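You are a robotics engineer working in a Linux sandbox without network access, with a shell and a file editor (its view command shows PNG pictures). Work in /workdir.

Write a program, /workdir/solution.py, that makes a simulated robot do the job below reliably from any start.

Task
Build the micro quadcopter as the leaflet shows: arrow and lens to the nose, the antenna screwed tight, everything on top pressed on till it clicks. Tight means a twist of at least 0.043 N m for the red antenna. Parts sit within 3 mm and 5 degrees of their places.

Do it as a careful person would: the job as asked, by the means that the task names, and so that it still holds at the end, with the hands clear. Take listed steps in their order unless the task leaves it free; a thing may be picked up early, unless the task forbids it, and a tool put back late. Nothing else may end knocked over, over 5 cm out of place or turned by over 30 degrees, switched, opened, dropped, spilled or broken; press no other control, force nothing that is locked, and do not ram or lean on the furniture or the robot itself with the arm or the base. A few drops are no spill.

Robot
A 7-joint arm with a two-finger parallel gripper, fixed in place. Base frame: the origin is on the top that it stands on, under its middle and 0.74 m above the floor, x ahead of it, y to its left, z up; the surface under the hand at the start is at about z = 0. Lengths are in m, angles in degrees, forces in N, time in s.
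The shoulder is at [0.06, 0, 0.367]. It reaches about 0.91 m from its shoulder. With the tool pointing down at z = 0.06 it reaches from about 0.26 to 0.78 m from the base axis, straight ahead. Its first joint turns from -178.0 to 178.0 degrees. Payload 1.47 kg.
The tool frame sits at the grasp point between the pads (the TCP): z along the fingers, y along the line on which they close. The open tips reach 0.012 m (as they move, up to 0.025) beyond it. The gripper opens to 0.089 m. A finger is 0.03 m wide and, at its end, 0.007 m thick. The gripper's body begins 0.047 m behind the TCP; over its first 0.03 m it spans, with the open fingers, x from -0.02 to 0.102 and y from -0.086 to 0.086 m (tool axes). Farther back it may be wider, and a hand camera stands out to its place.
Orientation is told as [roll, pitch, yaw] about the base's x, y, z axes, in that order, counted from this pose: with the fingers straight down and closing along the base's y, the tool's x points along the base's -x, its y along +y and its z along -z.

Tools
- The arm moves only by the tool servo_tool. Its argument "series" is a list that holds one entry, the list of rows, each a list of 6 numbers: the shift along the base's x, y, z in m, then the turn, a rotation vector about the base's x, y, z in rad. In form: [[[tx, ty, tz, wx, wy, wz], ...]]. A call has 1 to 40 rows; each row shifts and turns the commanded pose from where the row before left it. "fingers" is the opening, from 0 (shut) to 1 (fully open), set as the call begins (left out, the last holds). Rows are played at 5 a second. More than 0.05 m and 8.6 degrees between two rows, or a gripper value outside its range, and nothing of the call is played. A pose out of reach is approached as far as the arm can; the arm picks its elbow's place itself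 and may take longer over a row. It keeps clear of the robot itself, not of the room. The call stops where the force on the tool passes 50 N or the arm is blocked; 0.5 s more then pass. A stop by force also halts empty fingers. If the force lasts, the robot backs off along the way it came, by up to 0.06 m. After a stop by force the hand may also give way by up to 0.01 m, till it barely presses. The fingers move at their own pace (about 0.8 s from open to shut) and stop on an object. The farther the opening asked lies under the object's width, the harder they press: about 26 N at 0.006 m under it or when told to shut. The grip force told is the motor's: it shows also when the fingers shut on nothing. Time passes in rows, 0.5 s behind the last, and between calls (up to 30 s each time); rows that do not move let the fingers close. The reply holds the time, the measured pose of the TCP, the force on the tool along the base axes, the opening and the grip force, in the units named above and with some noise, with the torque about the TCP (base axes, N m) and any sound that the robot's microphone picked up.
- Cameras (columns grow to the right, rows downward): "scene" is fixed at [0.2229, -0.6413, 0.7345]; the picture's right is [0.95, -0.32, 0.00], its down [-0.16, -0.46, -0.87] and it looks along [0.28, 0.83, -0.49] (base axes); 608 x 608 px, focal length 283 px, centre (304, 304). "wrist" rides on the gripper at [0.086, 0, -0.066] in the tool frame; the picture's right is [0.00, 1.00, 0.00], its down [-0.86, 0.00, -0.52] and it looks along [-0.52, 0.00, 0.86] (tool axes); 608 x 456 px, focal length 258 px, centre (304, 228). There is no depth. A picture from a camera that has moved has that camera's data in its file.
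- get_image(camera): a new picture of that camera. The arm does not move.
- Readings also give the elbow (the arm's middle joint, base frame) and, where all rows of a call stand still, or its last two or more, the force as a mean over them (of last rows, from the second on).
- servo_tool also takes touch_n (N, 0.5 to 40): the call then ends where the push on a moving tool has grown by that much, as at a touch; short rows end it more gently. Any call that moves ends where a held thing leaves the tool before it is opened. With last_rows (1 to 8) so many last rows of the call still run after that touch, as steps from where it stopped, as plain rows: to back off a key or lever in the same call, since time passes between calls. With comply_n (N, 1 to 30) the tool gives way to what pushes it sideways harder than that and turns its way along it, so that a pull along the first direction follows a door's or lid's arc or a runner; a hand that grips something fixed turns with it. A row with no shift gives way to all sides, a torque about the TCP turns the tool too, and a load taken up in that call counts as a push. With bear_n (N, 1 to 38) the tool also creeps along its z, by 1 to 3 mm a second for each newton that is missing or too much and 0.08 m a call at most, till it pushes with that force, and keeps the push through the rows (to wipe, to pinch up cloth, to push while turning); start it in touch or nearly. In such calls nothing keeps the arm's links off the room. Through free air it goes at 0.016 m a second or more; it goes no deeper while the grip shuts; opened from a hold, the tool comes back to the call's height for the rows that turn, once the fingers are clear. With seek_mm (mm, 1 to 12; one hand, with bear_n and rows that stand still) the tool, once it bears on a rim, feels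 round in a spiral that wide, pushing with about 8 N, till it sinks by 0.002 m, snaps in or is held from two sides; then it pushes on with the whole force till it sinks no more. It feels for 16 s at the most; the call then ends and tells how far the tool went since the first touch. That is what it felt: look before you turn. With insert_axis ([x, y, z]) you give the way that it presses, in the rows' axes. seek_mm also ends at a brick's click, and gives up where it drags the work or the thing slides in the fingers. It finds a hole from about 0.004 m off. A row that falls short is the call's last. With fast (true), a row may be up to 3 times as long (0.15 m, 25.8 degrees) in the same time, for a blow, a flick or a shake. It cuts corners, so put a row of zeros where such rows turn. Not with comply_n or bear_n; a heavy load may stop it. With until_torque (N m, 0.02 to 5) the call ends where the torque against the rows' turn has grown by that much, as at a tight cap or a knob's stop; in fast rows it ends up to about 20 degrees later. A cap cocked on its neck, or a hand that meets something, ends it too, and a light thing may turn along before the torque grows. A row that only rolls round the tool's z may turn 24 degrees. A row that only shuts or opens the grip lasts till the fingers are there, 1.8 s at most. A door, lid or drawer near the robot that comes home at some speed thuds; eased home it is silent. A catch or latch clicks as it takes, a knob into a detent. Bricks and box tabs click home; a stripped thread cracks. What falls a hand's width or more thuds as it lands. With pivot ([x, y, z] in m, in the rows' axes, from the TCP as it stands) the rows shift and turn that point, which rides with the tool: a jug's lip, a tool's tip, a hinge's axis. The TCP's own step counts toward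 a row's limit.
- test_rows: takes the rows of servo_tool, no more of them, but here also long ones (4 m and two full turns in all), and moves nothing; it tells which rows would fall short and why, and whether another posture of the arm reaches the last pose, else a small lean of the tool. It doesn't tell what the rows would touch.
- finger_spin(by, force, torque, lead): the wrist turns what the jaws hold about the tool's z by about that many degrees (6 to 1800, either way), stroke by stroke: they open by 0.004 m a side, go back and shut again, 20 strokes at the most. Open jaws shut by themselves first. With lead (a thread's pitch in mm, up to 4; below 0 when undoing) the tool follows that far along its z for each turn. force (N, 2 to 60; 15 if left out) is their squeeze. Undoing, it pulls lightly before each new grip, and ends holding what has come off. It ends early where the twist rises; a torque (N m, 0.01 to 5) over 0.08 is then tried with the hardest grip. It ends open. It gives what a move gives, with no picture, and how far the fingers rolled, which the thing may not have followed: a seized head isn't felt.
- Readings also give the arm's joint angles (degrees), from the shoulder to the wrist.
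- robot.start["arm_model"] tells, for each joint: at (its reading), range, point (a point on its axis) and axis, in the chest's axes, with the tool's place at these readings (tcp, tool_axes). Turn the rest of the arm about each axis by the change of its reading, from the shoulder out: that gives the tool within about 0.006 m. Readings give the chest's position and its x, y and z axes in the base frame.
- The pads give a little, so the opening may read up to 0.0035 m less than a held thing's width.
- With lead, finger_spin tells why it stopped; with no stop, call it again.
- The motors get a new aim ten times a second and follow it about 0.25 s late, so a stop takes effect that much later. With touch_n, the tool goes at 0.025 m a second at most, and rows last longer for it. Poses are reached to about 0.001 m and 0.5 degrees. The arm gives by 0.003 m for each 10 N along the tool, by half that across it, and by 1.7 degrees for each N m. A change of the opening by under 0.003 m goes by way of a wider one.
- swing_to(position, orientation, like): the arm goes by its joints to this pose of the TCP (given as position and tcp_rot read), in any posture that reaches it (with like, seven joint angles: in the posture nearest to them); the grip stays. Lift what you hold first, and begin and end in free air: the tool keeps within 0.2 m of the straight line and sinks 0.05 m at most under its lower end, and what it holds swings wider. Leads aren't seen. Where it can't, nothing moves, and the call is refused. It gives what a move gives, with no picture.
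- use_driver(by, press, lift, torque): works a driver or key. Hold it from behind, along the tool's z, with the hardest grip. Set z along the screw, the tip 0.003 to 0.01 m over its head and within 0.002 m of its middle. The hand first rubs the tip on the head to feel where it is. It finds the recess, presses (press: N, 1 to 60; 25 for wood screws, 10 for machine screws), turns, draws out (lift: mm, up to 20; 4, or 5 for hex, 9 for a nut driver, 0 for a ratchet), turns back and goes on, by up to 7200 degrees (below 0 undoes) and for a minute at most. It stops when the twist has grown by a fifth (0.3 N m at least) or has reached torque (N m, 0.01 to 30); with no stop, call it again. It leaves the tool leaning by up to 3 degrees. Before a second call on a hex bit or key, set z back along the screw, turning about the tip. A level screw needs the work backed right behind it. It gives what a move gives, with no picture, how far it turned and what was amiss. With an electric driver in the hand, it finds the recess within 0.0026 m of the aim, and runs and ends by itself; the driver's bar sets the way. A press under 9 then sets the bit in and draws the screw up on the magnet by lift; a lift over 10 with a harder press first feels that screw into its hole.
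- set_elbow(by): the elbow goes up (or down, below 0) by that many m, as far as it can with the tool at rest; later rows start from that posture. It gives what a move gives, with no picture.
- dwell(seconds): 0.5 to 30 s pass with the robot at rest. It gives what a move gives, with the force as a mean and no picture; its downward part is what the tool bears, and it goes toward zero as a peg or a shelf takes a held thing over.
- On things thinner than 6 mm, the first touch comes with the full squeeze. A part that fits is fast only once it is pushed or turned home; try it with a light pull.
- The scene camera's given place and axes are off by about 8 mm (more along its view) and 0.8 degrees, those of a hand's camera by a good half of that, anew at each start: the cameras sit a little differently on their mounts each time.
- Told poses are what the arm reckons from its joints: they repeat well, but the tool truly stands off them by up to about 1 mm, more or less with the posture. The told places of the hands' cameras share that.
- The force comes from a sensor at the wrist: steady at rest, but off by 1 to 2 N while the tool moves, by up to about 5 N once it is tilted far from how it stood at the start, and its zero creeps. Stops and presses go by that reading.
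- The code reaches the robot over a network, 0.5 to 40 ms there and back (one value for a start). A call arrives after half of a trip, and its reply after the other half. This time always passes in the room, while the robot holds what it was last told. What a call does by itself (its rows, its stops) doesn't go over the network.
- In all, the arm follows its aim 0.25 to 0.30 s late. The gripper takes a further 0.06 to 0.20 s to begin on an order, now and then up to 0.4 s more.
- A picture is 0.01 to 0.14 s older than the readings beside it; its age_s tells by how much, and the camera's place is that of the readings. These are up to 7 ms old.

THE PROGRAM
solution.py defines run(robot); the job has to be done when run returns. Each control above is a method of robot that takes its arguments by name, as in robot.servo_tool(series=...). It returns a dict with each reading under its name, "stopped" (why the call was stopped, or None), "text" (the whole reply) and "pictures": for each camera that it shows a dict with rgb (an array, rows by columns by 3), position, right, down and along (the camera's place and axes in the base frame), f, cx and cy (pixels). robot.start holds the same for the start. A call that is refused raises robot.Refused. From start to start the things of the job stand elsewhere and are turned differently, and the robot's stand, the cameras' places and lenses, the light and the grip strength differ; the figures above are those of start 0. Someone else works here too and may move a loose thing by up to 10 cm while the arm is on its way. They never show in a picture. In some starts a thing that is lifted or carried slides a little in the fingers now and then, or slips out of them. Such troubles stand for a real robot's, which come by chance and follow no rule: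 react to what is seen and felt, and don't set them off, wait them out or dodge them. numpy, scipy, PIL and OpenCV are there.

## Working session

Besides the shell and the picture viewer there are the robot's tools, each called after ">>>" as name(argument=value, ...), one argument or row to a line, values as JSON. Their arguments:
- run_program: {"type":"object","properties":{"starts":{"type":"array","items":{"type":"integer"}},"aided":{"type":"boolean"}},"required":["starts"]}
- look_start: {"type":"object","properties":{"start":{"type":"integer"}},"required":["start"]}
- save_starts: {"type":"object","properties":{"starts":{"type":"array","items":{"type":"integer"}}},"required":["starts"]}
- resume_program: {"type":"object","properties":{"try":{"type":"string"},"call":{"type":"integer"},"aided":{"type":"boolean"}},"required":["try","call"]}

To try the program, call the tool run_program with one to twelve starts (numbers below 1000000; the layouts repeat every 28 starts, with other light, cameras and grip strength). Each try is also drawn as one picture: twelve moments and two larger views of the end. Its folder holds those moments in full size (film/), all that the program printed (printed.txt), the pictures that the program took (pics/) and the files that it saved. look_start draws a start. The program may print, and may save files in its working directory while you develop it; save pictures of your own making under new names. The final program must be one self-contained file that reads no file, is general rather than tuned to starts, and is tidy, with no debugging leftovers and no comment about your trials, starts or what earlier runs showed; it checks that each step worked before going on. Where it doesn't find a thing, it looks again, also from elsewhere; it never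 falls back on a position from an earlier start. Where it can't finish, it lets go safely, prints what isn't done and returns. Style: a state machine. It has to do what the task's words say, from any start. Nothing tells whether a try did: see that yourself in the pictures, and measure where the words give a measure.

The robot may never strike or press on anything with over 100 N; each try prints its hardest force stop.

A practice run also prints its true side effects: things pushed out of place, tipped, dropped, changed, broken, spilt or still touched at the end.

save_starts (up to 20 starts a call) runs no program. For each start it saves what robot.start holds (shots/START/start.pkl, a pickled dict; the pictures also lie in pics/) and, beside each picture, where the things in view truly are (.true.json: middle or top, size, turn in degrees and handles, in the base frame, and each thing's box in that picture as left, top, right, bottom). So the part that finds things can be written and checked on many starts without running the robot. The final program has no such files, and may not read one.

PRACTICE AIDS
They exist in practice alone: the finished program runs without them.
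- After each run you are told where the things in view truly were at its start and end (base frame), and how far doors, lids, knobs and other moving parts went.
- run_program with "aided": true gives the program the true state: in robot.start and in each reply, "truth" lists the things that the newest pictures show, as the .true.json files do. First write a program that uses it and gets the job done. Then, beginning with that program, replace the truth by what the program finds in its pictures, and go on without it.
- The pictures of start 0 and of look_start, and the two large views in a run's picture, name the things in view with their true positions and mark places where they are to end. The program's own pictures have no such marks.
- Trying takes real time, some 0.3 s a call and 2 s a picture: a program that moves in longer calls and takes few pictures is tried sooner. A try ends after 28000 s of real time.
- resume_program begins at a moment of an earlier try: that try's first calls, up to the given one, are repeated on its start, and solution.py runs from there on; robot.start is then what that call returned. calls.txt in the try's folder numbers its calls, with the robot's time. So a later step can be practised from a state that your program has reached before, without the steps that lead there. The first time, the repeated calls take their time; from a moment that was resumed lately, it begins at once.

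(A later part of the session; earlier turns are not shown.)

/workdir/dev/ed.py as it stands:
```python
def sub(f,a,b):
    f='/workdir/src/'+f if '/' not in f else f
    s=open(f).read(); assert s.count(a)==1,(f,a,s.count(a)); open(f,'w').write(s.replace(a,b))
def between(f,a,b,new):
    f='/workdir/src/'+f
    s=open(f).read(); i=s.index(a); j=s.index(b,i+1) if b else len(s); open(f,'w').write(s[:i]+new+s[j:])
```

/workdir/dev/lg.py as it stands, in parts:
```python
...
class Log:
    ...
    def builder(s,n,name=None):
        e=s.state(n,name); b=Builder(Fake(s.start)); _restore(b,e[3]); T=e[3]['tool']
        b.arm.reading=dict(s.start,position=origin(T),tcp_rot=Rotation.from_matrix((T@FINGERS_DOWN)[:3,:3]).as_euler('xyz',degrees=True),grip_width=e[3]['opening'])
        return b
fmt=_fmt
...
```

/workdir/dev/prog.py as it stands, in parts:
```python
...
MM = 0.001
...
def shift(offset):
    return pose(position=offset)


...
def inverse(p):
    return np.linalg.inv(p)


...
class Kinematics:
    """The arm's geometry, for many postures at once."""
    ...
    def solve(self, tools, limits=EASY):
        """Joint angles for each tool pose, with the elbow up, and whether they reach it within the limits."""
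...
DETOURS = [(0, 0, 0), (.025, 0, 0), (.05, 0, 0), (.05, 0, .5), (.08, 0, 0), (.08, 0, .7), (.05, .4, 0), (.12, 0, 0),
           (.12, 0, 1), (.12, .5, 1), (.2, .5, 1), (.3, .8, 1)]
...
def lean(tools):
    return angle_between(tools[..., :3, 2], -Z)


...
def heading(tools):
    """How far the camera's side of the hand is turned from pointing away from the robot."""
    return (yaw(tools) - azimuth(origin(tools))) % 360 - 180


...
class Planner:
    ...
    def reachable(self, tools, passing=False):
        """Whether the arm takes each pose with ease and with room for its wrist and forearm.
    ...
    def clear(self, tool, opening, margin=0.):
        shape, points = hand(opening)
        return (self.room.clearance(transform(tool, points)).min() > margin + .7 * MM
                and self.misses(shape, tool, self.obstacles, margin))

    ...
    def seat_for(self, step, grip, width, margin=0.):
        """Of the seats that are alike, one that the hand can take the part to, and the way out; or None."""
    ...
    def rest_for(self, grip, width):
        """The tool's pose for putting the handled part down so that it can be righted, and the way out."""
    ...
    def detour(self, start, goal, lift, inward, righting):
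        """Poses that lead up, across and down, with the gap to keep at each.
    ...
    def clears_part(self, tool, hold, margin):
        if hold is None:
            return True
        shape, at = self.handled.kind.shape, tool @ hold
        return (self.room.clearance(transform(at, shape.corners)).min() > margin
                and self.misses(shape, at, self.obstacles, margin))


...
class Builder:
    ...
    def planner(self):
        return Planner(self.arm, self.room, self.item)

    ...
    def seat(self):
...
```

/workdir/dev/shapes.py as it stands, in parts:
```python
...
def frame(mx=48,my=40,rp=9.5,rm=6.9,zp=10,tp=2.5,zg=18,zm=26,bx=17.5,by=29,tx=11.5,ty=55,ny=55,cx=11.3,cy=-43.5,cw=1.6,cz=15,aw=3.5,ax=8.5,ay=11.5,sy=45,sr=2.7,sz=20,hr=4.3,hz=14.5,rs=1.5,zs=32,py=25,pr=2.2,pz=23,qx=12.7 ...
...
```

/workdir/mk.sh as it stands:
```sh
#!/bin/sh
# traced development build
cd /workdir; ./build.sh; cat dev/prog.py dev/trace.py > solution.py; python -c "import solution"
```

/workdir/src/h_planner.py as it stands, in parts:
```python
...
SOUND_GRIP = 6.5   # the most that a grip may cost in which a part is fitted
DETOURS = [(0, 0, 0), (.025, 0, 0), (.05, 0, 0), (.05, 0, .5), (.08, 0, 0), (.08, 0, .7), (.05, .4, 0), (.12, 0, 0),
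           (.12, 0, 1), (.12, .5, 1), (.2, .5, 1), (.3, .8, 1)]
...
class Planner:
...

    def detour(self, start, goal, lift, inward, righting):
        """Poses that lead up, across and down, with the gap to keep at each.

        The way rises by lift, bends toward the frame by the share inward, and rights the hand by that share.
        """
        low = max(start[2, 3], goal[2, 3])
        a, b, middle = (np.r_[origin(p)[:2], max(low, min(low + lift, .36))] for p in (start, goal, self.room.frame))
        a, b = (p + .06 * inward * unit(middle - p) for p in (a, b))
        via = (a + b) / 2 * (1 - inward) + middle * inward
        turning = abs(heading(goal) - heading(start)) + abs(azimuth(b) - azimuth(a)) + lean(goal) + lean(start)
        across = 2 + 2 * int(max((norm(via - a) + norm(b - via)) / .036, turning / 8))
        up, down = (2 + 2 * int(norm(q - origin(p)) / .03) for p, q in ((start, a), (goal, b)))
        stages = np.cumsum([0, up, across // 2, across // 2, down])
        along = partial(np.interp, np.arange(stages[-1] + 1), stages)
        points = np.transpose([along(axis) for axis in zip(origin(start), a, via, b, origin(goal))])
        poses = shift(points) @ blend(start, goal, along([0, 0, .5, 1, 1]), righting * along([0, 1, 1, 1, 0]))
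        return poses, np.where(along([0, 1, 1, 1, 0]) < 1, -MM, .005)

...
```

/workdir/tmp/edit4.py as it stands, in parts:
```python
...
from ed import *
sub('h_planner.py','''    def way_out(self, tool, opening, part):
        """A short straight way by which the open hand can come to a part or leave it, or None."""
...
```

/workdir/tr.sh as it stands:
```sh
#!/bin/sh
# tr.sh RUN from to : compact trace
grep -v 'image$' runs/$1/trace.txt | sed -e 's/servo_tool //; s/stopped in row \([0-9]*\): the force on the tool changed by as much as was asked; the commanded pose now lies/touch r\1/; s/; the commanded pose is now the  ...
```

>>> resume_program(
  try="035_start90",
  call=416,
)

```text
start 90: the program ran to its end; ended at 771 s after 57 calls; force stops 0; side effects: none; picture: runs/048_start90/film.png
truly, at the start (base frame, m): green flight controller middle [0.62, 0.108, 0.007], turned -58.0 degrees; blue camera middle [0.607, 0.177, 0.028], turned 46.0 degrees; yellow cover middle [0.756, 0.108, 0.013], turned -141.0 degrees; slim purple battery middle [0.518, 0.141, 0.028], turned -136.0 degrees; red antenna middle [0.397, 0.167, 0.048], turned -134.0 degrees; white duct middle [0.235, 0.205, 0.029], turned 0.0 degrees; white duct middle [0.593, 0.367, 0.029], turned 155.0 degrees; white duct middle [0.345, 0.086, 0.011], turned -43.0 degrees; white duct middle [0.314, 0.347, 0.029], turned 28.0 degrees; orange propeller middle [0.428, 0.083, 0.007], turned 132.0 degrees; orange propeller middle [0.826, 0.296, 0.007], turned 90.0 degrees; green propeller middle [0.687, 0.191, 0.025], turned 159.0 degrees; green propeller middle [0.462, 0.368, 0.025], turned -166.0 degrees
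truly, at the end (base frame, m): blue camera middle [0.476, 0.228, 0.047], turned 2.0 degrees; yellow cover middle [0.475, 0.28, 0.05], turned 0.0 degrees; slim purple battery middle [0.475, 0.28, 0.066], turned 1.0 degrees; red antenna middle [0.475, 0.327, 0.072], turned 114.0 degrees; white duct middle [0.525, 0.238, 0.048], turned 121.0 degrees; white duct middle [0.425, 0.322, 0.048], turned 120.0 degrees; white duct middle [0.525, 0.322, 0.048], turned 119.0 degrees; white duct middle [0.425, 0.238, 0.048], turned 0.0 degrees; orange propeller middle [0.425, 0.238, 0.058], turned -180.0 degrees; orange propeller middle [0.525, 0.322, 0.058], turned -1.0 degrees; green propeller middle [0.526, 0.238, 0.059], turned 177.0 degrees; green propeller middle [0.425, 0.322, 0.058], turned 179.0 degrees; carbon frame middle [0.475, 0.28, 0.042], turned 0.0 degrees; blue jig board middle [0.475, 0.28, 0.017], turned 0.0 degrees; quadcopter leaflet middle [0.49, 0.537, 0.133], turned -1.0 degrees
SET_DOWN: no clear way
SET_DOWN: no clear way
SET_DOWN: no clear way
The quadcopter is built.
clock 771.0 calls 473 cpu 19 rss 182
```

>>> resume_program(
  try="042_start116",
  call=507,
)

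```text
start 116: the program ran to its end; ended at 832 s after 29 calls; force stops 0; side effects: none; picture: runs/049_start116/film.png
truly, at the start (base frame, m): green flight controller middle [0.776, 0.355, 0.007], turned 56.0 degrees; blue camera middle [0.639, 0.323, 0.028], turned -142.0 degrees; yellow cover middle [0.687, 0.436, 0.021], turned -69.0 degrees; slim purple battery middle [0.765, 0.159, 0.01], turned -177.0 degrees; red antenna middle [0.241, 0.236, 0.048], turned 45.0 degrees; white duct middle [0.233, 0.177, 0.029], turned 169.0 degrees; white duct middle [0.528, 0.083, 0.011], turned -60.0 degrees; white duct middle [0.322, 0.11, 0.02], turned 64.0 degrees; white duct middle [0.227, 0.297, 0.029], turned -169.0 degrees; orange propeller middle [0.392, 0.384, 0.025], turned 44.0 degrees; orange propeller middle [0.653, 0.15, 0.025], turned 79.0 degrees; green propeller middle [0.246, 0.102, 0.007], turned -97.0 degrees; green propeller middle [0.441, 0.116, 0.007], turned -69.0 degrees; carbon frame middle [0.425, 0.28, 0.042], turned 0.0 degrees; blue jig board middle [0.425, 0.28, 0.017], turned 0.0 degrees
truly, at the end (base frame, m): blue camera middle [0.425, 0.228, 0.047], turned -1.0 degrees; yellow cover middle [0.425, 0.28, 0.05], turned 0.0 degrees; slim purple battery middle [0.425, 0.28, 0.066], turned 0.0 degrees; red antenna middle [0.425, 0.327, 0.072], turned 38.0 degrees; white duct middle [0.375, 0.238, 0.048], turned 117.0 degrees; white duct middle [0.475, 0.237, 0.048], turned -120.0 degrees; white duct middle [0.475, 0.321, 0.048], turned 118.0 degrees; white duct middle [0.375, 0.322, 0.048], turned 121.0 degrees; orange propeller middle [0.475, 0.321, 0.058], turned 0.0 degrees; orange propeller middle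 [0.375, 0.238, 0.059], turned 0.0 degrees; green propeller middle [0.375, 0.322, 0.058], turned 180.0 degrees; green propeller middle [0.475, 0.237, 0.058], turned -1.0 degrees; carbon frame middle [0.425, 0.28, 0.042], turned 0.0 degrees; blue jig board middle [0.425, 0.28, 0.017], turned 0.0 degrees; quadcopter leaflet middle [0.409, 0.534, 0.133], turned 1.0 degrees
The quadcopter is built.
clock 832.4 calls 536 cpu 3 rss 175
```

```bash
cd /workdir; ./tr.sh 048_start90 416 475 230; ./tr.sh 047_start105 421 450 200; ./tr.sh 042_start105 466 490 230
```

```text
== inspect #416 t=0 tries=0 built=12 orange propeller (826.3,296.3,0.1) tilt 0.0 yaw -89.8 score 0.70
  #418 t=683.5 11 {fingers: 1.0} p=[0.8032,0.2811,0.084] rot=[-7.4,18.4,178.8] F=[0.8,0.9,0.9] w=0.0889 g=0.1 j=[22,79,-4,36,6,45,19]
  #421 t=687.4 15 {fingers: 1.0} p=[0.806,0.2851,0.0829] rot=[12.4,15.4,-118.3] F=[0.2,0.4,0.3] w=0.0889 g=0.0 j=[20,85,4,27,-4,49,-38]
  discover 0.0s missing 0 frame (474.8,280.1,26.0) tilt 0.0 yaw -0.0
     orange propeller (826.5,296.4,0.1) tilt 0.0 yaw 90.7 0.71
== grip #422 t=687.4 tries=0 built=12 orange propeller (826.5,296.4,0.1) tilt 0.0 yaw 90.7 score 0.71
  grip_for 0.7s direct=False w=11.4 open=27.4 lean=50 slant=50 heading=40 at=[-8.6  5.  31.6]
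  #423 t=690.5 1 {fingers: 0.308} p=[0.8055,0.2851,0.0834] rot=[12.7,15.4,-118.3] F=[0.0,0.3,0.3] w=0.0274 g=0.1 j=[20,83,2,30,-2,47,-39]
  #425 t=693.4 11 p=[0.8222,0.2878,0.0721] rot=[0.5,49.8,-119.0] F=[-0.1,0.2,0.8] w=0.0274 g=0.0 j=[0,86,39,46,13,25,-77]
  confirm True (826.4,295.5,0.1) tilt 0.0 yaw 90.6
  #428 t=696.0 9 {touch_n: 4} p=[0.8213,0.2869,0.031] rot=[0.1,50.1,-119.3] F=[-0.1,0.6,0.0] w=0.0274 g=0.0 j=[3,95,40,34,12,28,-80]
  #429 t=697.1 1 {fingers: 0.0} p=[0.8212,0.2869,0.0308] rot=[0.1,50.1,-119.3] F=[0.2,0.3,0.0] w=0.0122 g=28.1 j=[3,95,40,34,12,28,-80]
  #430 t=698.7 5 p=[0.8216,0.2867,0.0705] rot=[0.1,50.1,-119.2] F=[-0.2,0.3,-0.1] w=0.0122 g=27.6 j=[-1,86,40,46,13,25,-78]
  hold moved 0.44 turned 0.2 score 0.54 part (826.4,295.1,39.8) tilt 0.2 yaw 90.8
== set_down #431 t=698.7 tries=0 built=12 orange propeller (826.4,295.5,0.1) tilt 0.0 yaw 90.6 score 0.71
  #432 t=702.1 3 {touch_n: 5} p=[0.8214,0.2873,0.0992] rot=[0.1,50.1,-119.2] F=[-0.3,0.3,0.2] w=0.0122 g=27.7 j=[-2,81,39,52,13,25,-76]
  !! set_down: no clear way
== set_down #432 t=702.1 tries=2 built=12 orange propeller (826.4,295.5,0.1) tilt 0.0 yaw 90.6 score 0.71
  #433 t=707.4 3 {touch_n: 5} p=[0.8217,0.2869,0.1288] rot=[0.1,50.1,-119.2] F=[-0.3,0.3,0.4] w=0.0122 g=28.1 j=[-3,77,39,55,13,25,-74]
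  !! set_down: no clear way
== set_down #433 t=707.4 tries=4 built=12 orange propeller (826.4,295.5,0.1) tilt 0.0 yaw 90.6 score 0.71
  #434 t=712.9 3 {touch_n: 5} p=[0.8214,0.2865,0.1582] rot=[0.1,50.1,-119.2] F=[-0.9,0.6,-0.1] w=0.0122 g=27.8 j=[-4,73,39,58,14,26,-72]
  !! set_down: no clear way
== set_down #434 t=712.9 tries=6 built=12 orange propeller (826.4,295.5,0.1) tilt 0.0 yaw 90.6 score 0.71
  #435 t=718.7 3 {touch_n: 5} p=[0.8217,0.2869,0.188] rot=[0.1,50.1,-119.2] F=[-0.2,0.7,0.2] w=0.0122 g=27.3 j=[-5,70,38,59,14,27,-70]
  #437 t=728.6 40 p=[0.2671,0.3441,0.2501] rot=[0.0,49.9,160.7] F=[0.2,-0.3,0.0] w=0.0122 g=27.4 j=[72,2,10,137,-54,68,136]
  #438 t=730.4 6 p=[0.2677,0.3438,0.0742] rot=[0.0,49.9,160.6] F=[0.2,0.0,-0.5] w=0.0122 g=27.8 j=[76,31,4,132,-69,56,160]
  hold moved 0.09 turned 0.2 score 0.54 part (276.6,340.6,43.5) tilt 0.4 yaw 10.8
  #440 t=732.2 6 {touch_n: 3} p=[0.2674,0.3432,0.0518] rot=[0.0,49.8,160.6] F=[0.6,-0.2,-0.3] w=0.0122 g=28.4 j=[77,35,3,130,-71,55,162]
  #441 t=733.9 5 {touch_n: 2} p=[0.2665,0.3434,0.0488] rot=[0.6,50.5,161.1] F=[0.3,0.1,0.2] w=0.0122 g=28.2 j=[77,36,3,129,-70,56,162] STOP touch r5 on the rows line,as far along as the tool got
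  #442 t=735.1 1 {fingers: 0.286} p=[0.2665,0.3434,0.0487] rot=[0.6,50.5,161.1] F=[0.4,0.3,0.0] w=0.0247 g=0.1 j=[77,36,3,129,-70,56,162]
  #443 t=736.5 4 p=[0.2666,0.3428,0.0881] rot=[0.6,50.4,161.1] F=[0.3,-0.5,-0.6] w=0.0247 g=0.1 j=[76,29,4,132,-68,58,158]
== inspect #443 t=736.5 tries=7 built=12 orange propeller (275.6,339.9,18.2) tilt 0.3 yaw 10.9 score 0.71
  #445 t=740.1 15 {fingers: 1.0} p=[0.2795,0.3363,0.1054] rot=[0.0,-0.1,-150.0] F=[0.4,0.5,0.1] w=0.0889 g=0.0 j=[31,16,24,143,-15,24,38]
  #448 t=744.4 18 {fingers: 1.0} p=[0.276,0.3465,0.106] rot=[0.2,-0.3,-30.1] F=[0.1,0.6,0.7] w=0.0889 g=0.1 j=[10,22,44,140,-34,28,-67]
== grip #449 t=744.4 tries=7 built=12 orange propeller (276.3,339.9,18.1) tilt 0.0 yaw -169.5 score 0.80
  grip_for 0.3s direct=True w=11.4 open=27.4 lean=0 slant=0 heading=-47 at=[-0.   0.  28.4]
  #450 t=746.5 1 {fingers: 0.308} p=[0.2761,0.3465,0.1059] rot=[0.2,-0.3,-30.2] F=[0.2,0.7,0.4] w=0.0277 g=0.0 j=[10,22,44,140,-34,28,-67]
  #451 t=747.5 set_elbow  {by: 0.3} p=[0.2759,0.3461,0.106] rot=[0.2,-0.3,-30.2] F=[-0.1,0.6,0.0] w=0.0277 g=0.0 j=[18,19,37,141,-28,26,-71]
  #453 t=752.2 20 p=[0.2762,0.3407,0.0864] rot=[-0.1,0.2,-169.5] F=[-0.9,0.6,0.3] w=0.0277 g=0.1 j=[45,18,11,142,-11,20,55]
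  confirm True (276.2,339.8,18.1) tilt 0.0 yaw -169.6
  #456 t=754.5 8 {touch_n: 4} p=[0.2767,0.3403,0.0465] rot=[0.0,0.2,-169.5] F=[0.0,0.3,0.0] w=0.0277 g=0.0 j=[48,26,8,141,-15,14,58]
  #457 t=755.6 1 {fingers: 0.0} p=[0.2767,0.3403,0.0464] rot=[0.0,0.2,-169.5] F=[0.1,0.5,0.4] w=0.0122 g=27.7 j=[48,26,8,141,-15,14,58]
  #458 t=757.0 4 p=[0.2756,0.3402,0.0861] rot=[0.0,0.2,-169.4] F=[0.3,0.8,0.1] w=0.0122 g=27.8 j=[45,18,11,143,-11,20,55]
  hold moved 0.54 turned 0.6 score 0.51 part (274.6,339.9,58.1) tilt 0.2 yaw -170.1
== seat #459 t=757.0 tries=7 built=12 orange propeller (276.2,339.8,18.1) tilt 0.0 yaw -169.6 score 0.80
  #461 t=760.2 12 p=[0.5272,0.323,0.0988] rot=[0.2,0.2,-179.4] F=[0.3,0.2,0.6] w=0.0122 g=27.5 j=[30,38,5,104,-6,38,38]
  hold moved 0.50 turned 0.8 score 0.52 part (526.2,322.7,71.3) tilt 0.6 yaw -179.7
  frame (474.8,280.1,26.0) tilt 0.0 yaw -0.0
  #463 t=761.5 3 {touch_n: 3} p=[0.5258,0.3228,0.0875] rot=[0.2,0.6,-179.9] F=[0.2,0.4,0.2] w=0.0122 g=27.9 j=[30,39,5,105,-6,36,39]
  #464 t=763.3 6 {touch_n: 3} p=[0.5255,0.3228,0.0815] rot=[0.3,0.6,-179.9] F=[-0.4,-0.1,0.2] w=0.0122 g=28.2 j=[31,39,5,105,-6,36,39]
  #465 t=764.1 1 p=[0.5255,0.3228,0.0816] rot=[0.2,0.6,-179.9] F=[-0.2,-0.1,0.5] w=0.0122 g=27.2 j=[31,39,5,105,-6,36,39]
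  #466 t=764.8 1 p=[0.5254,0.3229,0.0804] rot=[0.2,0.6,-179.9] F=[0.0,0.0,0.3] w=0.0122 g=28.1 j=[31,40,5,105,-6,35,39]
  #467 t=765.6 1 p=[0.5254,0.3228,0.0798] rot=[0.2,0.6,-179.9] F=[-0.1,0.0,1.1] w=0.0122 g=27.6 j=[31,40,5,105,-6,35,39]
  #468 t=766.4 1 p=[0.5255,0.3227,0.0792] rot=[0.2,0.5,-179.9] F=[-0.5,-0.1,1.4] w=0.0122 g=28.1 j=[30,40,5,105,-6,35,39] HEARD snap
  pressed clicked=True height 0.4
  #469 t=767.3 1 {fingers: 0.207} p=[0.5254,0.3226,0.0788] rot=[0.2,0.5,-179.9] F=[-0.1,0.2,0.5] w=0.0179 g=0.0 j=[30,40,5,105,-6,35,39]
  #470 t=768.7 4 p=[0.5249,0.3225,0.1188] rot=[0.2,0.5,-179.9] F=[0.4,0.5,-0.1] w=0.0179 g=0.0 j=[30,35,5,106,-5,40,38]
== check #470 t=768.7 tries=7 built=12 orange propeller (524.6,322.4,51.7) tilt 0.3 yaw 179.8 score 0.80
  on_seat True clicked=True score 0.68 off (0.0,-0.2,0.9) tilt 0.6 yaw -0.4
== choose #471 t=768.7 tries=0 built=13 
== finish #471 t=768.7 tries=0 built=13 
  #473 t=771.0 8 {fingers: 1.0} p=[0.557,0.2733,0.2401] rot=[0.1,0.0,-179.9] F=[0.2,0.4,0.0] w=0.0889 g=0.0 j=[25,24,5,101,-2,56,30]
== inspect #421 t=0 tries=0 built=9 orange propeller (785.0,349.1,0.1) tilt 0.0 yaw -76.3 score 0.86
  #423 t=662.6 9 {fingers: 1.0} p=[0.7632,0.3388,0.0895] rot=[-3.7,19.3,-165.5] F=[-0.2,0.0,-0.4] w=0.0888 g=0.2 j=[28,71,-4,51,6,38,8]
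  #426 t=667.1 19 {fingers: 1.0} p=[0.7545,0.341,0.0872] rot=[19.7,3.6,-74.3] F=[0.0,0.3,-0.2] w=0.0888 g=0.0 j=[20,69,11,56,-16,36,-72]
  discover 0.0s missing 0 frame (474.9,278.7,26.0) tilt 0.0 yaw 0.1
     orange propeller (785.4,348.8,0.1) tilt 0.0 yaw 103.7 0.79
     orange propeller (738.6,413.6,18.1) tilt 0.0 yaw 75.5 0.82
     green propeller (705.5,224.6,18.1) tilt 0.0 yaw -122.6 0.80
     green propeller (460.3,172.4,18.1) tilt 0.0 yaw 99.3 0.80
== grip #427 t=667.1 tries=0 built=9 orange propeller (785.4,348.8,0.1) tilt 0.0 yaw 103.7 score 0.79
  grip_for 0.8s direct=False w=11.4 open=27.4 lean=30 slant=30 heading=-12 at=[-0.  -0.4 34.7]
  #428 t=670.1 1 {fingers: 0.308} p=[0.7547,0.3409,0.0874] rot=[19.7,3.6,-74.3] F=[-0.2,0.2,-0.3] w=0.0275 g=0.0 j=[20,69,11,56,-16,36,-72]
  #430 t=674.8 20 p=[0.7853,0.3479,0.0758] rot=[-0.2,30.0,-166.4] F=[-0.4,0.9,-0.3] w=0.0275 g=0.1 j=[32,75,-11,52,4,24,15]
  confirm True (785.4,348.7,0.1) tilt 0.0 yaw 103.8
  #433 t=677.2 9 {touch_n: 4} p=[0.7848,0.3477,0.0345] rot=[-0.1,30.0,-166.3] F=[-0.4,0.3,-0.3] w=0.0275 g=0.0 j=[32,82,-11,45,4,24,16]
  #434 t=678.0 1 {touch_n: 4} p=[0.7847,0.3475,0.034] rot=[-0.1,29.9,-166.3] F=[-0.2,0.5,-0.2] w=0.0275 g=0.0 j=[32,82,-11,45,4,24,16]
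  #435 t=679.5 1 {fingers: 0.0} p=[0.7847,0.3475,0.034] rot=[-0.1,29.9,-166.3] F=[-0.3,0.6,-0.2] w=0.012 g=27.9 j=[32,82,-11,45,4,24,16]
  #436 t=681.1 5 p=[0.7852,0.3487,0.0738] rot=[-0.1,29.9,-166.3] F=[-0.4,0.3,-0.4] w=0.012 g=27.9 j=[32,75,-11,52,4,25,15]
  hold moved 0.11 turned 0.1 score 0.22 part (786.2,348.9,39.9) tilt 0.1 yaw 103.9
== set_down #437 t=681.1 tries=0 built=9 orange propeller (785.4,348.7,0.1) tilt 0.0 yaw 103.8 score 0.79
  #439 t=687.2 25 p=[0.2742,0.3381,0.0766] rot=[0.1,29.9,-159.8] F=[-0.4,0.3,0.0] w=0.012 g=27.7 j=[122,37,-52,157,-8,-18,68]
  !! measure_hold: the orange propeller is not in the fingers as it should be
  #441 t=689.1 6 {touch_n: 3} p=[0.2736,0.3374,0.055] rot=[0.2,29.9,-159.7] F=[-0.4,0.3,-0.1] w=0.012 g=27.9 j=[118,42,-47,155,-7,-21,70]
  #442 t=690.7 5 {touch_n: 2} p=[0.2736,0.3379,0.0525] rot=[0.2,29.9,-159.7] F=[-0.3,0.5,0.1] w=0.012 g=27.6 j=[118,42,-46,155,-7,-22,70] STOP touch r5 on the rows line,as far along as the tool got
  #443 t=691.6 1 {fingers: 0.286} p=[0.2736,0.3379,0.0525] rot=[0.1,29.9,-159.7] F=[-0.2,0.4,-0.1] w=0.0256 g=0.0 j=[118,42,-46,155,-7,-22,70]
  #444 t=693.2 5 p=[0.2738,0.3385,0.0927] rot=[0.1,29.8,-159.8] F=[0.0,0.1,-0.6] w=0.0256 g=0.2 j=[126,34,-55,158,-6,-15,66]
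== inspect #444 t=693.2 tries=1 built=9 orange propeller (274.6,338.1,18.6) tilt 0.2 yaw 110.3 score 0.79
  #445 t=694.5 set_elbow  {by: 0.3} p=[0.274,0.3381,0.0924] rot=[0.1,29.8,-159.7] F=[-0.3,0.4,-0.2] w=0.0256 g=0.0 j=[122,31,-47,158,16,-15,47]
  !! straighten [122.2,31.4,-46.6,157.5,15.6,-15.2,47.1] vs [  68.   16.   -9.  145. -106.   17.  142.]
  #447 t=700.1 18 p=[0.4748,0.2786,0.3395] rot=[-0.2,0.2,-176.5] F=[-0.1,-0.1,0.3] w=0.0256 g=0.1 j=[141,-42,-87,106,-42,80,61]
  #448 t=703.0 swing_to p=[0.4753,0.2788,0.3392] rot=[-0.1,-0.1,-146.0] F=[-0.5,0.0,0.4] w=0.0256 g=0.0 j=[35,5,-1,108,0,66,0]
  #450 t=707.2 15 {fingers: 1.0} p=[0.2751,0.3437,0.1117] rot=[0.1,0.0,-120.1] F=[0.0,0.1,0.3] w=0.0888 g=0.1 j=[45,14,12,142,-7,24,3]
  #467 t=723.8 14 p=[0.7375,0.4078,0.0883] rot=[0.0,40.0,-104.3] F=[-0.5,0.0,-0.8] w=0.0272 g=0.1 j=[10,78,33,53,5,32,-68]
  confirm True (738.6,413.6,18.1) tilt 0.0 yaw 75.4
  #470 t=726.2 9 {touch_n: 4} p=[0.7369,0.4076,0.0475] rot=[0.0,39.9,-104.8] F=[-0.5,0.5,-0.4] w=0.0272 g=0.1 j=[11,84,33,48,5,31,-70]
  #471 t=727.4 1 {fingers: 0.0} p=[0.7368,0.4074,0.0469] rot=[0.0,39.9,-104.8] F=[-0.3,0.3,-0.5] w=0.012 g=28.2 j=[11,84,33,48,5,31,-70]
  #472 t=728.9 5 p=[0.7366,0.4079,0.087] rot=[0.0,39.9,-104.8] F=[-0.8,0.4,-0.6] w=0.012 g=28.4 j=[10,78,33,54,5,31,-68]
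  hold moved 0.21 turned 0.3 score 0.56 part (738.4,414.0,58.3) tilt 0.3 yaw 75.3
== seat #473 t=728.9 tries=2 built=9 orange propeller (738.6,413.6,18.1) tilt 0.0 yaw 75.4 score 0.82
  #474 t=731.9 3 {touch_n: 5} p=[0.7373,0.4073,0.1161] rot=[0.0,39.9,-104.8] F=[-0.6,0.1,-0.5] w=0.012 g=27.7 j=[9,74,33,56,5,32,-66]
  !! seat: no clear way
== set_down #474 t=731.9 tries=3 built=9 orange propeller (738.6,413.6,18.1) tilt 0.0 yaw 75.4 score 0.82
  #476 t=741.8 36 p=[0.2696,0.3405,0.0725] rot=[-0.4,35.2,178.9] F=[-0.5,0.3,-0.4] w=0.012 g=27.4 j=[80,22,-12,142,-85,28,151]
  hold moved 0.37 turned 1.2 score 0.68 part (273.6,340.5,43.7) tilt 3.6 yaw -0.7
  #478 t=743.6 6 {touch_n: 3} p=[0.2695,0.3394,0.0513] rot=[-0.3,35.2,179.0] F=[-0.3,0.3,-0.1] w=0.012 g=27.9 j=[80,27,-12,140,-88,28,156]
  #479 t=745.2 5 {touch_n: 2} p=[0.2692,0.3391,0.0482] rot=[-0.4,34.4,178.9] F=[-0.2,0.2,-0.1] w=0.012 g=28.3 j=[80,27,-12,140,-89,27,156] STOP touch r5 on the rows line,as far along as the tool got
  #480 t=746.6 1 {fingers: 0.286} p=[0.2692,0.3391,0.0481] rot=[-0.4,34.4,178.9] F=[-0.5,0.0,-0.4] w=0.0248 g=0.1 j=[80,27,-12,140,-89,27,156]
  #481 t=748.1 4 p=[0.2692,0.3387,0.0876] rot=[-0.4,34.4,178.9] F=[-0.3,0.5,-0.3] w=0.0248 g=0.0 j=[79,19,-11,144,-82,29,147]
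== choose #481 t=748.1 tries=4 built=9 orange propeller (272.8,339.1,19.4) tilt 4.4 yaw -0.7 score 0.82
== refind_frame #481 t=748.1 tries=4 built=9 orange propeller (272.8,339.1,19.4) tilt 4.4 yaw -0.7 score 0.82
  #483 t=751.5 14 {fingers: 1.0} p=[0.4859,0.2804,0.1312] rot=[-0.2,0.2,180.0] F=[-0.7,-0.3,0.1] w=0.0883 g=0.1 j=[28,25,6,120,-4,36,36]
  #486 t=755.8 18 {fingers: 1.0} p=[0.469,0.2874,0.1307] rot=[0.2,0.1,-60.0] F=[-0.4,-0.2,0.2] w=0.0883 g=0.0 j=[7,27,28,121,-21,37,-70]
  follow_frame 0.9s (474.9,278.7,26.0) tilt 0.0 yaw 0.1
== choose #487 t=755.8 tries=4 built=9 
== inspect #487 t=755.8 tries=4 built=9 orange propeller (798.8,367.0,0.1) tilt 0.0 yaw -74.0 score 0.88
  #489 t=760.3 14 {fingers: 1.0} p=[0.774,0.3588,0.0888] rot=[11.5,16.6,-118.2] F=[-0.5,-0.1,-0.6] w=0.0883 g=0.0 j=[24,82,10,31,-13,47,-30]
```

```bash
cd /workdir; export OMP_NUM_THREADS=1 OPENBLAS_NUM_THREADS=1; cat > tmp/r1.py <<'E'
import sys; sys.path.insert(0,'/workdir/dev')
from lg import *
def why(pl,goal,opening,hold):
    start=pl.arm.tool; print('start',fmt(start),round(lean(start)),round(heading(start)),'goal',fmt(goal),round(lean(goal)),round(heading(goal)))
    for d in DETOURS:
        poses,gaps=(c[1:] for c in pl.detour(start,goal,*d))
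        c=[pl.clear(p,opening,g) for p,g in zip(poses,gaps)]; q=[pl.clears_part(p,hold,g) for p,g in zip(poses,gaps)]
        r=pl.reachable(poses,passing=True); j,e=pl.arm.kinematics.solve(poses,Kinematics.PASSING)
        print(str(d).ljust(16),''.join('H' if not a else 'P' if not b else 'J' if not ee else 'R' if not x else '.' for a,b,x,ee in zip(c,q,r,e)), j[~r][:1].round() if (~r).any() else '')
if __name__=='__main__':
    L=Log('048_start90'); b=L.builder(431,'set_down'); pl=b.planner(); tool,way=pl.rest_for(inverse(b.hold),b.plan.width); why(pl,shift(.025*Z)@tool,.012,b.hold)
    L=Log('042_start105'); b=L.builder(473,'seat'); pl=b.planner(); seat,way=pl.seat_for(b.step,inverse(b.hold),b.plan.width,-1.5*MM); why(pl,shift(.019*Z)@b.room.frame@seat@inverse(b.hold),.012,b.hold)
E
python tmp/r1.py; grep -l "no clear way" runs/03[15]_*/printed.txt runs/042_*/printed.txt | xargs grep -c "no clear way"
```

```text
start (821.6,286.7,70.5) tilt 129.9 yaw 60.8 50 40 goal (265.7,343.5,73.8) tilt 129.8 yaw -19.1 50 -78
(0, 0, 0)        ..........JJJJJJJJJJJJJJJJJJJHHHHHHHHHHHHHHHHHHHHHHHHHHP.............. [[ -2.  67.  34.  82.  34.   2. -79.]]
(0.025, 0, 0)    ...........JJJJJJJJJJJJJJJJJJJJJJJPPPJHHHHHHHHHHHHPP..P............... [[ -1.  62.  33.  87.  35.   1. -77.]]
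(0.05, 0, 0)     ..............JJJJJJJJJJJJJJJJJJJJJJJJJJJJHHHHHHP......................... [[ -1.  56.  32.  91.  36.   1. -74.]]
(0.05, 0, 0.5)   ..JJJJ....................................HHHHHHH......................... [[ 12.  84.  15.  28.  11.  48. -56.]]
(0.08, 0, 0)     .................JJJJJJJJJJJJJJJJJJJJJJJJJJJJ................................. [[  1.  51.  30.  95.  37.   2. -70.]]
(0.08, 0, 0.7)   ..JJJJJJJJJ................................................................... [[ 13.  86.  14.  23.  14.  50. -57.]]
(0.05, 0.4, 0)   ............JJJJJJJJJJJJJJJJJJJJJJJJJJJHHHHHHPP......................... [[ -4.  56.  35.  93.  41.   1. -82.]]
(0.12, 0, 0)     .......................JJJJJJJJJJJJJJJJJJJJJJJJ....................................... [[  3.  42.  27. 100.  37.   3. -62.]]
(0.12, 0, 1)     ...JJJJJJJJJJJJJJJJJJJ................................................................ [[ 12.  81.  14.  30.  11.  49. -55.]]
(0.12, 0.5, 1)   ....JJJJJJJJJJJJJJ.................................................................. [[ 15.  83.   9.  23.  10.  57. -50.]]
(0.2, 0.5, 1)    ......JJJJJJJJJJJJJJJJJ..................................................................... [[ 15.  79.   8.  23.  12.  60. -50.]]
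(0.3, 0.8, 1)    ..........JJJJJJJJJJJJJJJJJJJJJ......................................................................... [[ 16.  73.   5.  23.  12.  67. -47.]]
start (736.6,407.9,87.0) tilt 140.1 yaw 75.2 40 44 goal (418.6,236.6,99.0) tilt 140.1 yaw -0.3 40 -34
(0, 0, 0)        ..............JJJJJJJJJJJJJJJJPPHHHHHHPP.... [[ 15.  48.  19. 103.  24.   1. -50.]]
(0.025, 0, 0)    .................JJJJJJJJJJJJJJJJJJJ.......... [[ 16.  43.  18. 107.  24.   2. -46.]]
(0.05, 0, 0)     ....................JJJJJJJJJJJJJJJJJJ............ [[ 18.  38.  16. 110.  23.   3. -42.]]
(0.05, 0, 0.5)   ....JJJ........................................... [[ 25.  82.   8.  23.  11.  61. -54.]]
(0.08, 0, 0)     .........................JJJJJJJJJJJJJJ............... [[ 22.  29.  12. 118.  17.   2. -28.]]
(0.08, 0, 0.7)   ....JJJJJJJ........................................... [[ 25.  80.  10.  25.   9.  60. -53.]]
(0.05, 0.4, 0)   ..................JJJJJJJJJJJJJJJJJJJJ............ [[ 14.  36.  21. 114.  31.   2. -53.]]
(0.12, 0, 0)     ...............................JJJJJJJJ..................... [[ 30.  18.   2. 128.   3.   2.  -5.]]
(0.12, 0, 1)     ...JJJJJJJJJJJJJJJ.......................................... [[ 25.  80.   7.  25.  14.  59. -55.]]
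(0.12, 0.5, 1)   .....JJJJJJJJJ.............................................. [[ 27.  78.   5.  23.   7.  68. -50.]]
(0.2, 0.5, 1)    ........JJJJJJJJJJJJJ................................................. [[ 27.  75.   5.  23.   8.  71. -50.]]
(0.3, 0.8, 1)    ...........JJJJJJJJJJJJJJ..................................................... [[ 27.  68.   3.  27.   9.  74. -49.]]
1
```

```bash
cd /workdir; export OMP_NUM_THREADS=1 OPENBLAS_NUM_THREADS=1; python - <<'E'
import sys; sys.path.insert(0,'dev')
from ed import *
between('h_planner.py','DETOURS = [','SKEWS =','''DETOURS = [(0, 0, 0, 0), (.025, 0, 0, 0), (.05, 0, 0, 0), (.05, 0, .5, .5), (.08, 0, 0, 0), (.08, 0, .7, .7),
           (.08, 0, 0, .8), (.05, .4, 0, 0), (.12, 0, 0, 0), (.12, 0, 1, 1), (.12, .5, 1, 1), (.12, .5, 0, 1),
           (.2, .5, 1, 1), (.2, .5, 0, 1), (.3, .8, 1, 1)]
''')
sub('h_planner.py',"def detour(self, start, goal, lift, inward, righting):","def detour(self, start, goal, lift, inward, at_ends, midway):")
sub('h_planner.py',"""        The way rises by lift, bends toward the frame by the share inward, and rights the hand by that share.
""","""        The way rises by lift and bends toward the frame by the share inward. The hand is righted by the share
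        at_ends where the way across begins and ends, and by the share midway in between.
""")
sub('h_planner.py',"righting * along([0, 1, 1, 1, 0]))","along([0, at_ends, midway, at_ends, 0]))")
E
./build.sh; python tmp/r1.py | grep -v 'J\|H\|P'; cat dev/sim.py
```

```text
start (821.6,286.7,70.5) tilt 129.9 yaw 60.8 50 40 goal (265.7,343.5,73.8) tilt 129.8 yaw -19.1 50 -78
(0.08, 0, 0, 0.8) .............................................................................. 
(0.12, 0.5, 0, 1) .................................................................................... 
(0.2, 0.5, 0, 1) ............................................................................................ 
start (736.6,407.9,87.0) tilt 140.1 yaw 75.2 40 44 goal (418.6,236.6,99.0) tilt 140.1 yaw -0.3 40 -34
(0.08, 0, 0, 0.8) ...................................................... 
(0.12, 0.5, 0, 1) ............................................................ 
(0.2, 0.5, 0, 1) ...................................................................... 
import sys; sys.path.insert(0,'/workdir/dev')
from off import *
cal=pickle.load(open('/workdir/tmp/cal.pkl','rb')); res=pickle.load(open('/workdir/tmp/fits.pkl','rb')); steps=leaflet_steps()
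kinds=list(dict.fromkeys(s.kind for s in steps)); K={k.name:k for k in kinds}
class Fake:
    def __init__(s,start): s.start=start
    def test_rows(s,series): return {}
def put(arm,T):
    arm.reading=dict(arm.reading,position=origin(T),tcp_rot=Rotation.from_matrix((T@FINGERS_DOWN)[:3,:3]).as_euler('xyz',degrees=True))
def scene(n):
    f=[f for f in RUNS if f.endswith('t%s/log.pkl'%n)][-1]
    start,shots,parts,things=load(f); B,m,g=cal[f]; arm=Arm(Fake(start)); room=Room(B); put(arm,shift(origin(B)+.12*Z)@turn(Z,azimuth(origin(B))+180)@FINGERS_DOWN)
    L=[x for x in things if 'leaflet' in x['name']][0]; room.leaflet=shift([*L['centre'][:2],0])@turn(Z,L['yaw'])
    for ff,t,T,s in res:
        if ff==f:
            k=[k for k in kinds if k.name in t['name']][0]; fl=room.laid_flat(k,T)
            room.loose.append(Item(k,T if fl is None else fl))
    return arm,room
def fall(kind,Q,room):
    C=kind.shape.corners-(0,0,kind.balance); up=Q[2,:3].copy(); D=directions(40)
    h=lambda u:-(u@C.T).min(-1)
    for _ in range(400):
        U=unit(up+.02*D); k=h(U).argmin()
        if h(U[k])>=h(up)-1e-7: break
        up=U[k]
    c=origin(Q@shift((0,0,kind.balance))); Q=shift(c)@align(Q[:3,:3]@up,Z)@shift(-c)@Q; p=transform(Q,kind.shape.corners)
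    return shift(-(p[:,2]-room.ground_height(p)).min()*Z)@Q
def handle(arm,room,item,step):
    B=room.frame
    out='%s r%.2f tilt%d:'%(step.kind.name[:6],norm(item.centre-SHOULDER),angle_between(item.pose[:3,2],Z)); odd=False; ok=False
    for n in range(5):
        P=Planner(arm,room,item); v=next(P.viewpoints(item.centre,NEAR,()),None)
        if v is None or not Planner(arm,room).route(v,FULL_OPENING): out+=' NOVIEW'; odd=True
        else: put(arm,v)
        G=P.grip_for(step,[])
        if G is None: out+=' NOGRIP'; odd=True; break
        T=item.pose@G.tool
        out+=' [w%d+%d lean%d slant%d head%d]'%(G.width*1000,(G.opening-G.width)*1000+.1,lean(T),lean(G.tool),heading(T))
        odd|=lean(T)>25 or not G.direct
        if not Planner(arm,room).route(shift(G.way)@T,G.opening): out+=' NOROUTE'; odd=True
        put(arm,shift(G.way)@T)
        if G.direct:
            seat,way=P.seat_for(step,G.tool,G.width); goal=shift((step.kind.lead+.012)*Z)@B@seat@G.tool
            if not P.route(goal,G.width,inverse(G.tool)): out+=' NOCARRY'; odd=True
            put(arm,goal); ok=True; break
        try: put(arm,shift(G.way)@T); sk=apart(G.tool,G.held)[1]>1; G.tool=G.held; out+=' SKEW'*int(sk); tool,way=P.rest_for(G.tool,G.width)
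        except Setback: out+=' NOREST'; break
        if not P.route(shift(.025*Z)@tool,G.width,inverse(G.tool)): out+=' NOCARRY'
        put(arm,shift(way)@tool); Q=tool@inverse(G.tool); p=transform(Q,item.kind.shape.corners)
        out+=' down lean%d tilt%d drop%d'%(lean(tool),angle_between(Q[:3,2],Z),1e3*(p[:,2]-room.ground_height(p)).min())
        item.pose=fall(item.kind,Q,room); out+=' ->%d'%angle_between(item.pose[:3,2],Z)
    return ok and 'NO' not in out,odd,out
```

```bash
cd /workdir; export OMP_NUM_THREADS=1 OPENBLAS_NUM_THREADS=1; (python tmp/c3.py 201 170 > tmp/o1.txt &  python tmp/c3.py 202 170 > tmp/o2.txt; wait); cut -c1-330 tmp/o1.txt tmp/o2.txt; ./mk.sh; awk 'length>120' dev/prog.py | head
```

```text
OK  4 12 [ 0.32 -0.03 -0.01] orange r0.81 tilt144: [w9+7 lean50 slant149 head-21] down lean27 tilt175 drop2 ->179 [w49+16 lean40 slant140 head78] down lean14 tilt125 drop0 ->90 [w49+16 lean4 slant89 head-23] down lean54 tilt35 drop0 ->0 [w11+16 lean0 slant0 head-32] 4s
OK  1 0 [-0.1  -0.18 -0.01] flight r0.46 tilt179: [w32+7 lean10 slant170 head-19] down lean9 tilt180 drop0 ->180 [w32+16 lean0 slant180 head9] down lean0 tilt180 drop0 ->180 [w32+16 lean59 slant120 head87] down lean55 tilt65 drop14 ->0 [w32+16 lean0 slant0 head0] 28s
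OK  1 3 [ 0.32 -0.02 -0.01] batter r0.82 tilt179: [w16+16 lean9 slant170 head-6] down lean9 tilt180 drop0 ->180 [w57+16 lean59 slant120 head88] down lean10 tilt110 drop0 ->89 [w57+16 lean9 slant80 head-2] down lean50 tilt29 drop0 ->0 [w16+16 lean0 slant0 head27] 2s
BAD 25 4 [0.31 0.03 0.03] antenn r0.80 tilt179: [w17+16 lean9 slant170 head-24] down lean0 tilt170 drop0 ->179 [w17+16 lean0 slant180 head-6] down lean0 tilt180 drop0 ->180 [w17+16 lean0 slant180 head-6] down lean0 tilt180 drop0 ->180 [w17+16 lean0 slant180 head-6] down lean0 tilt180 drop0 ->180 [w17+16 lean0 slant180 head-6] do
1 of 80
OK  25 12 [ 0.03 -0.16 -0.01] orange r0.54 tilt142: [w11+11 lean24 slant149 head81] down lean25 tilt175 drop0 ->179 [w49+16 lean40 slant140 head82] down lean14 tilt125 drop0 ->90 [w49+16 lean4 slant89 head-27] down lean54 tilt35 drop0 ->0 [w11+16 lean0 slant0 head-36] 4s
0 of 112
```

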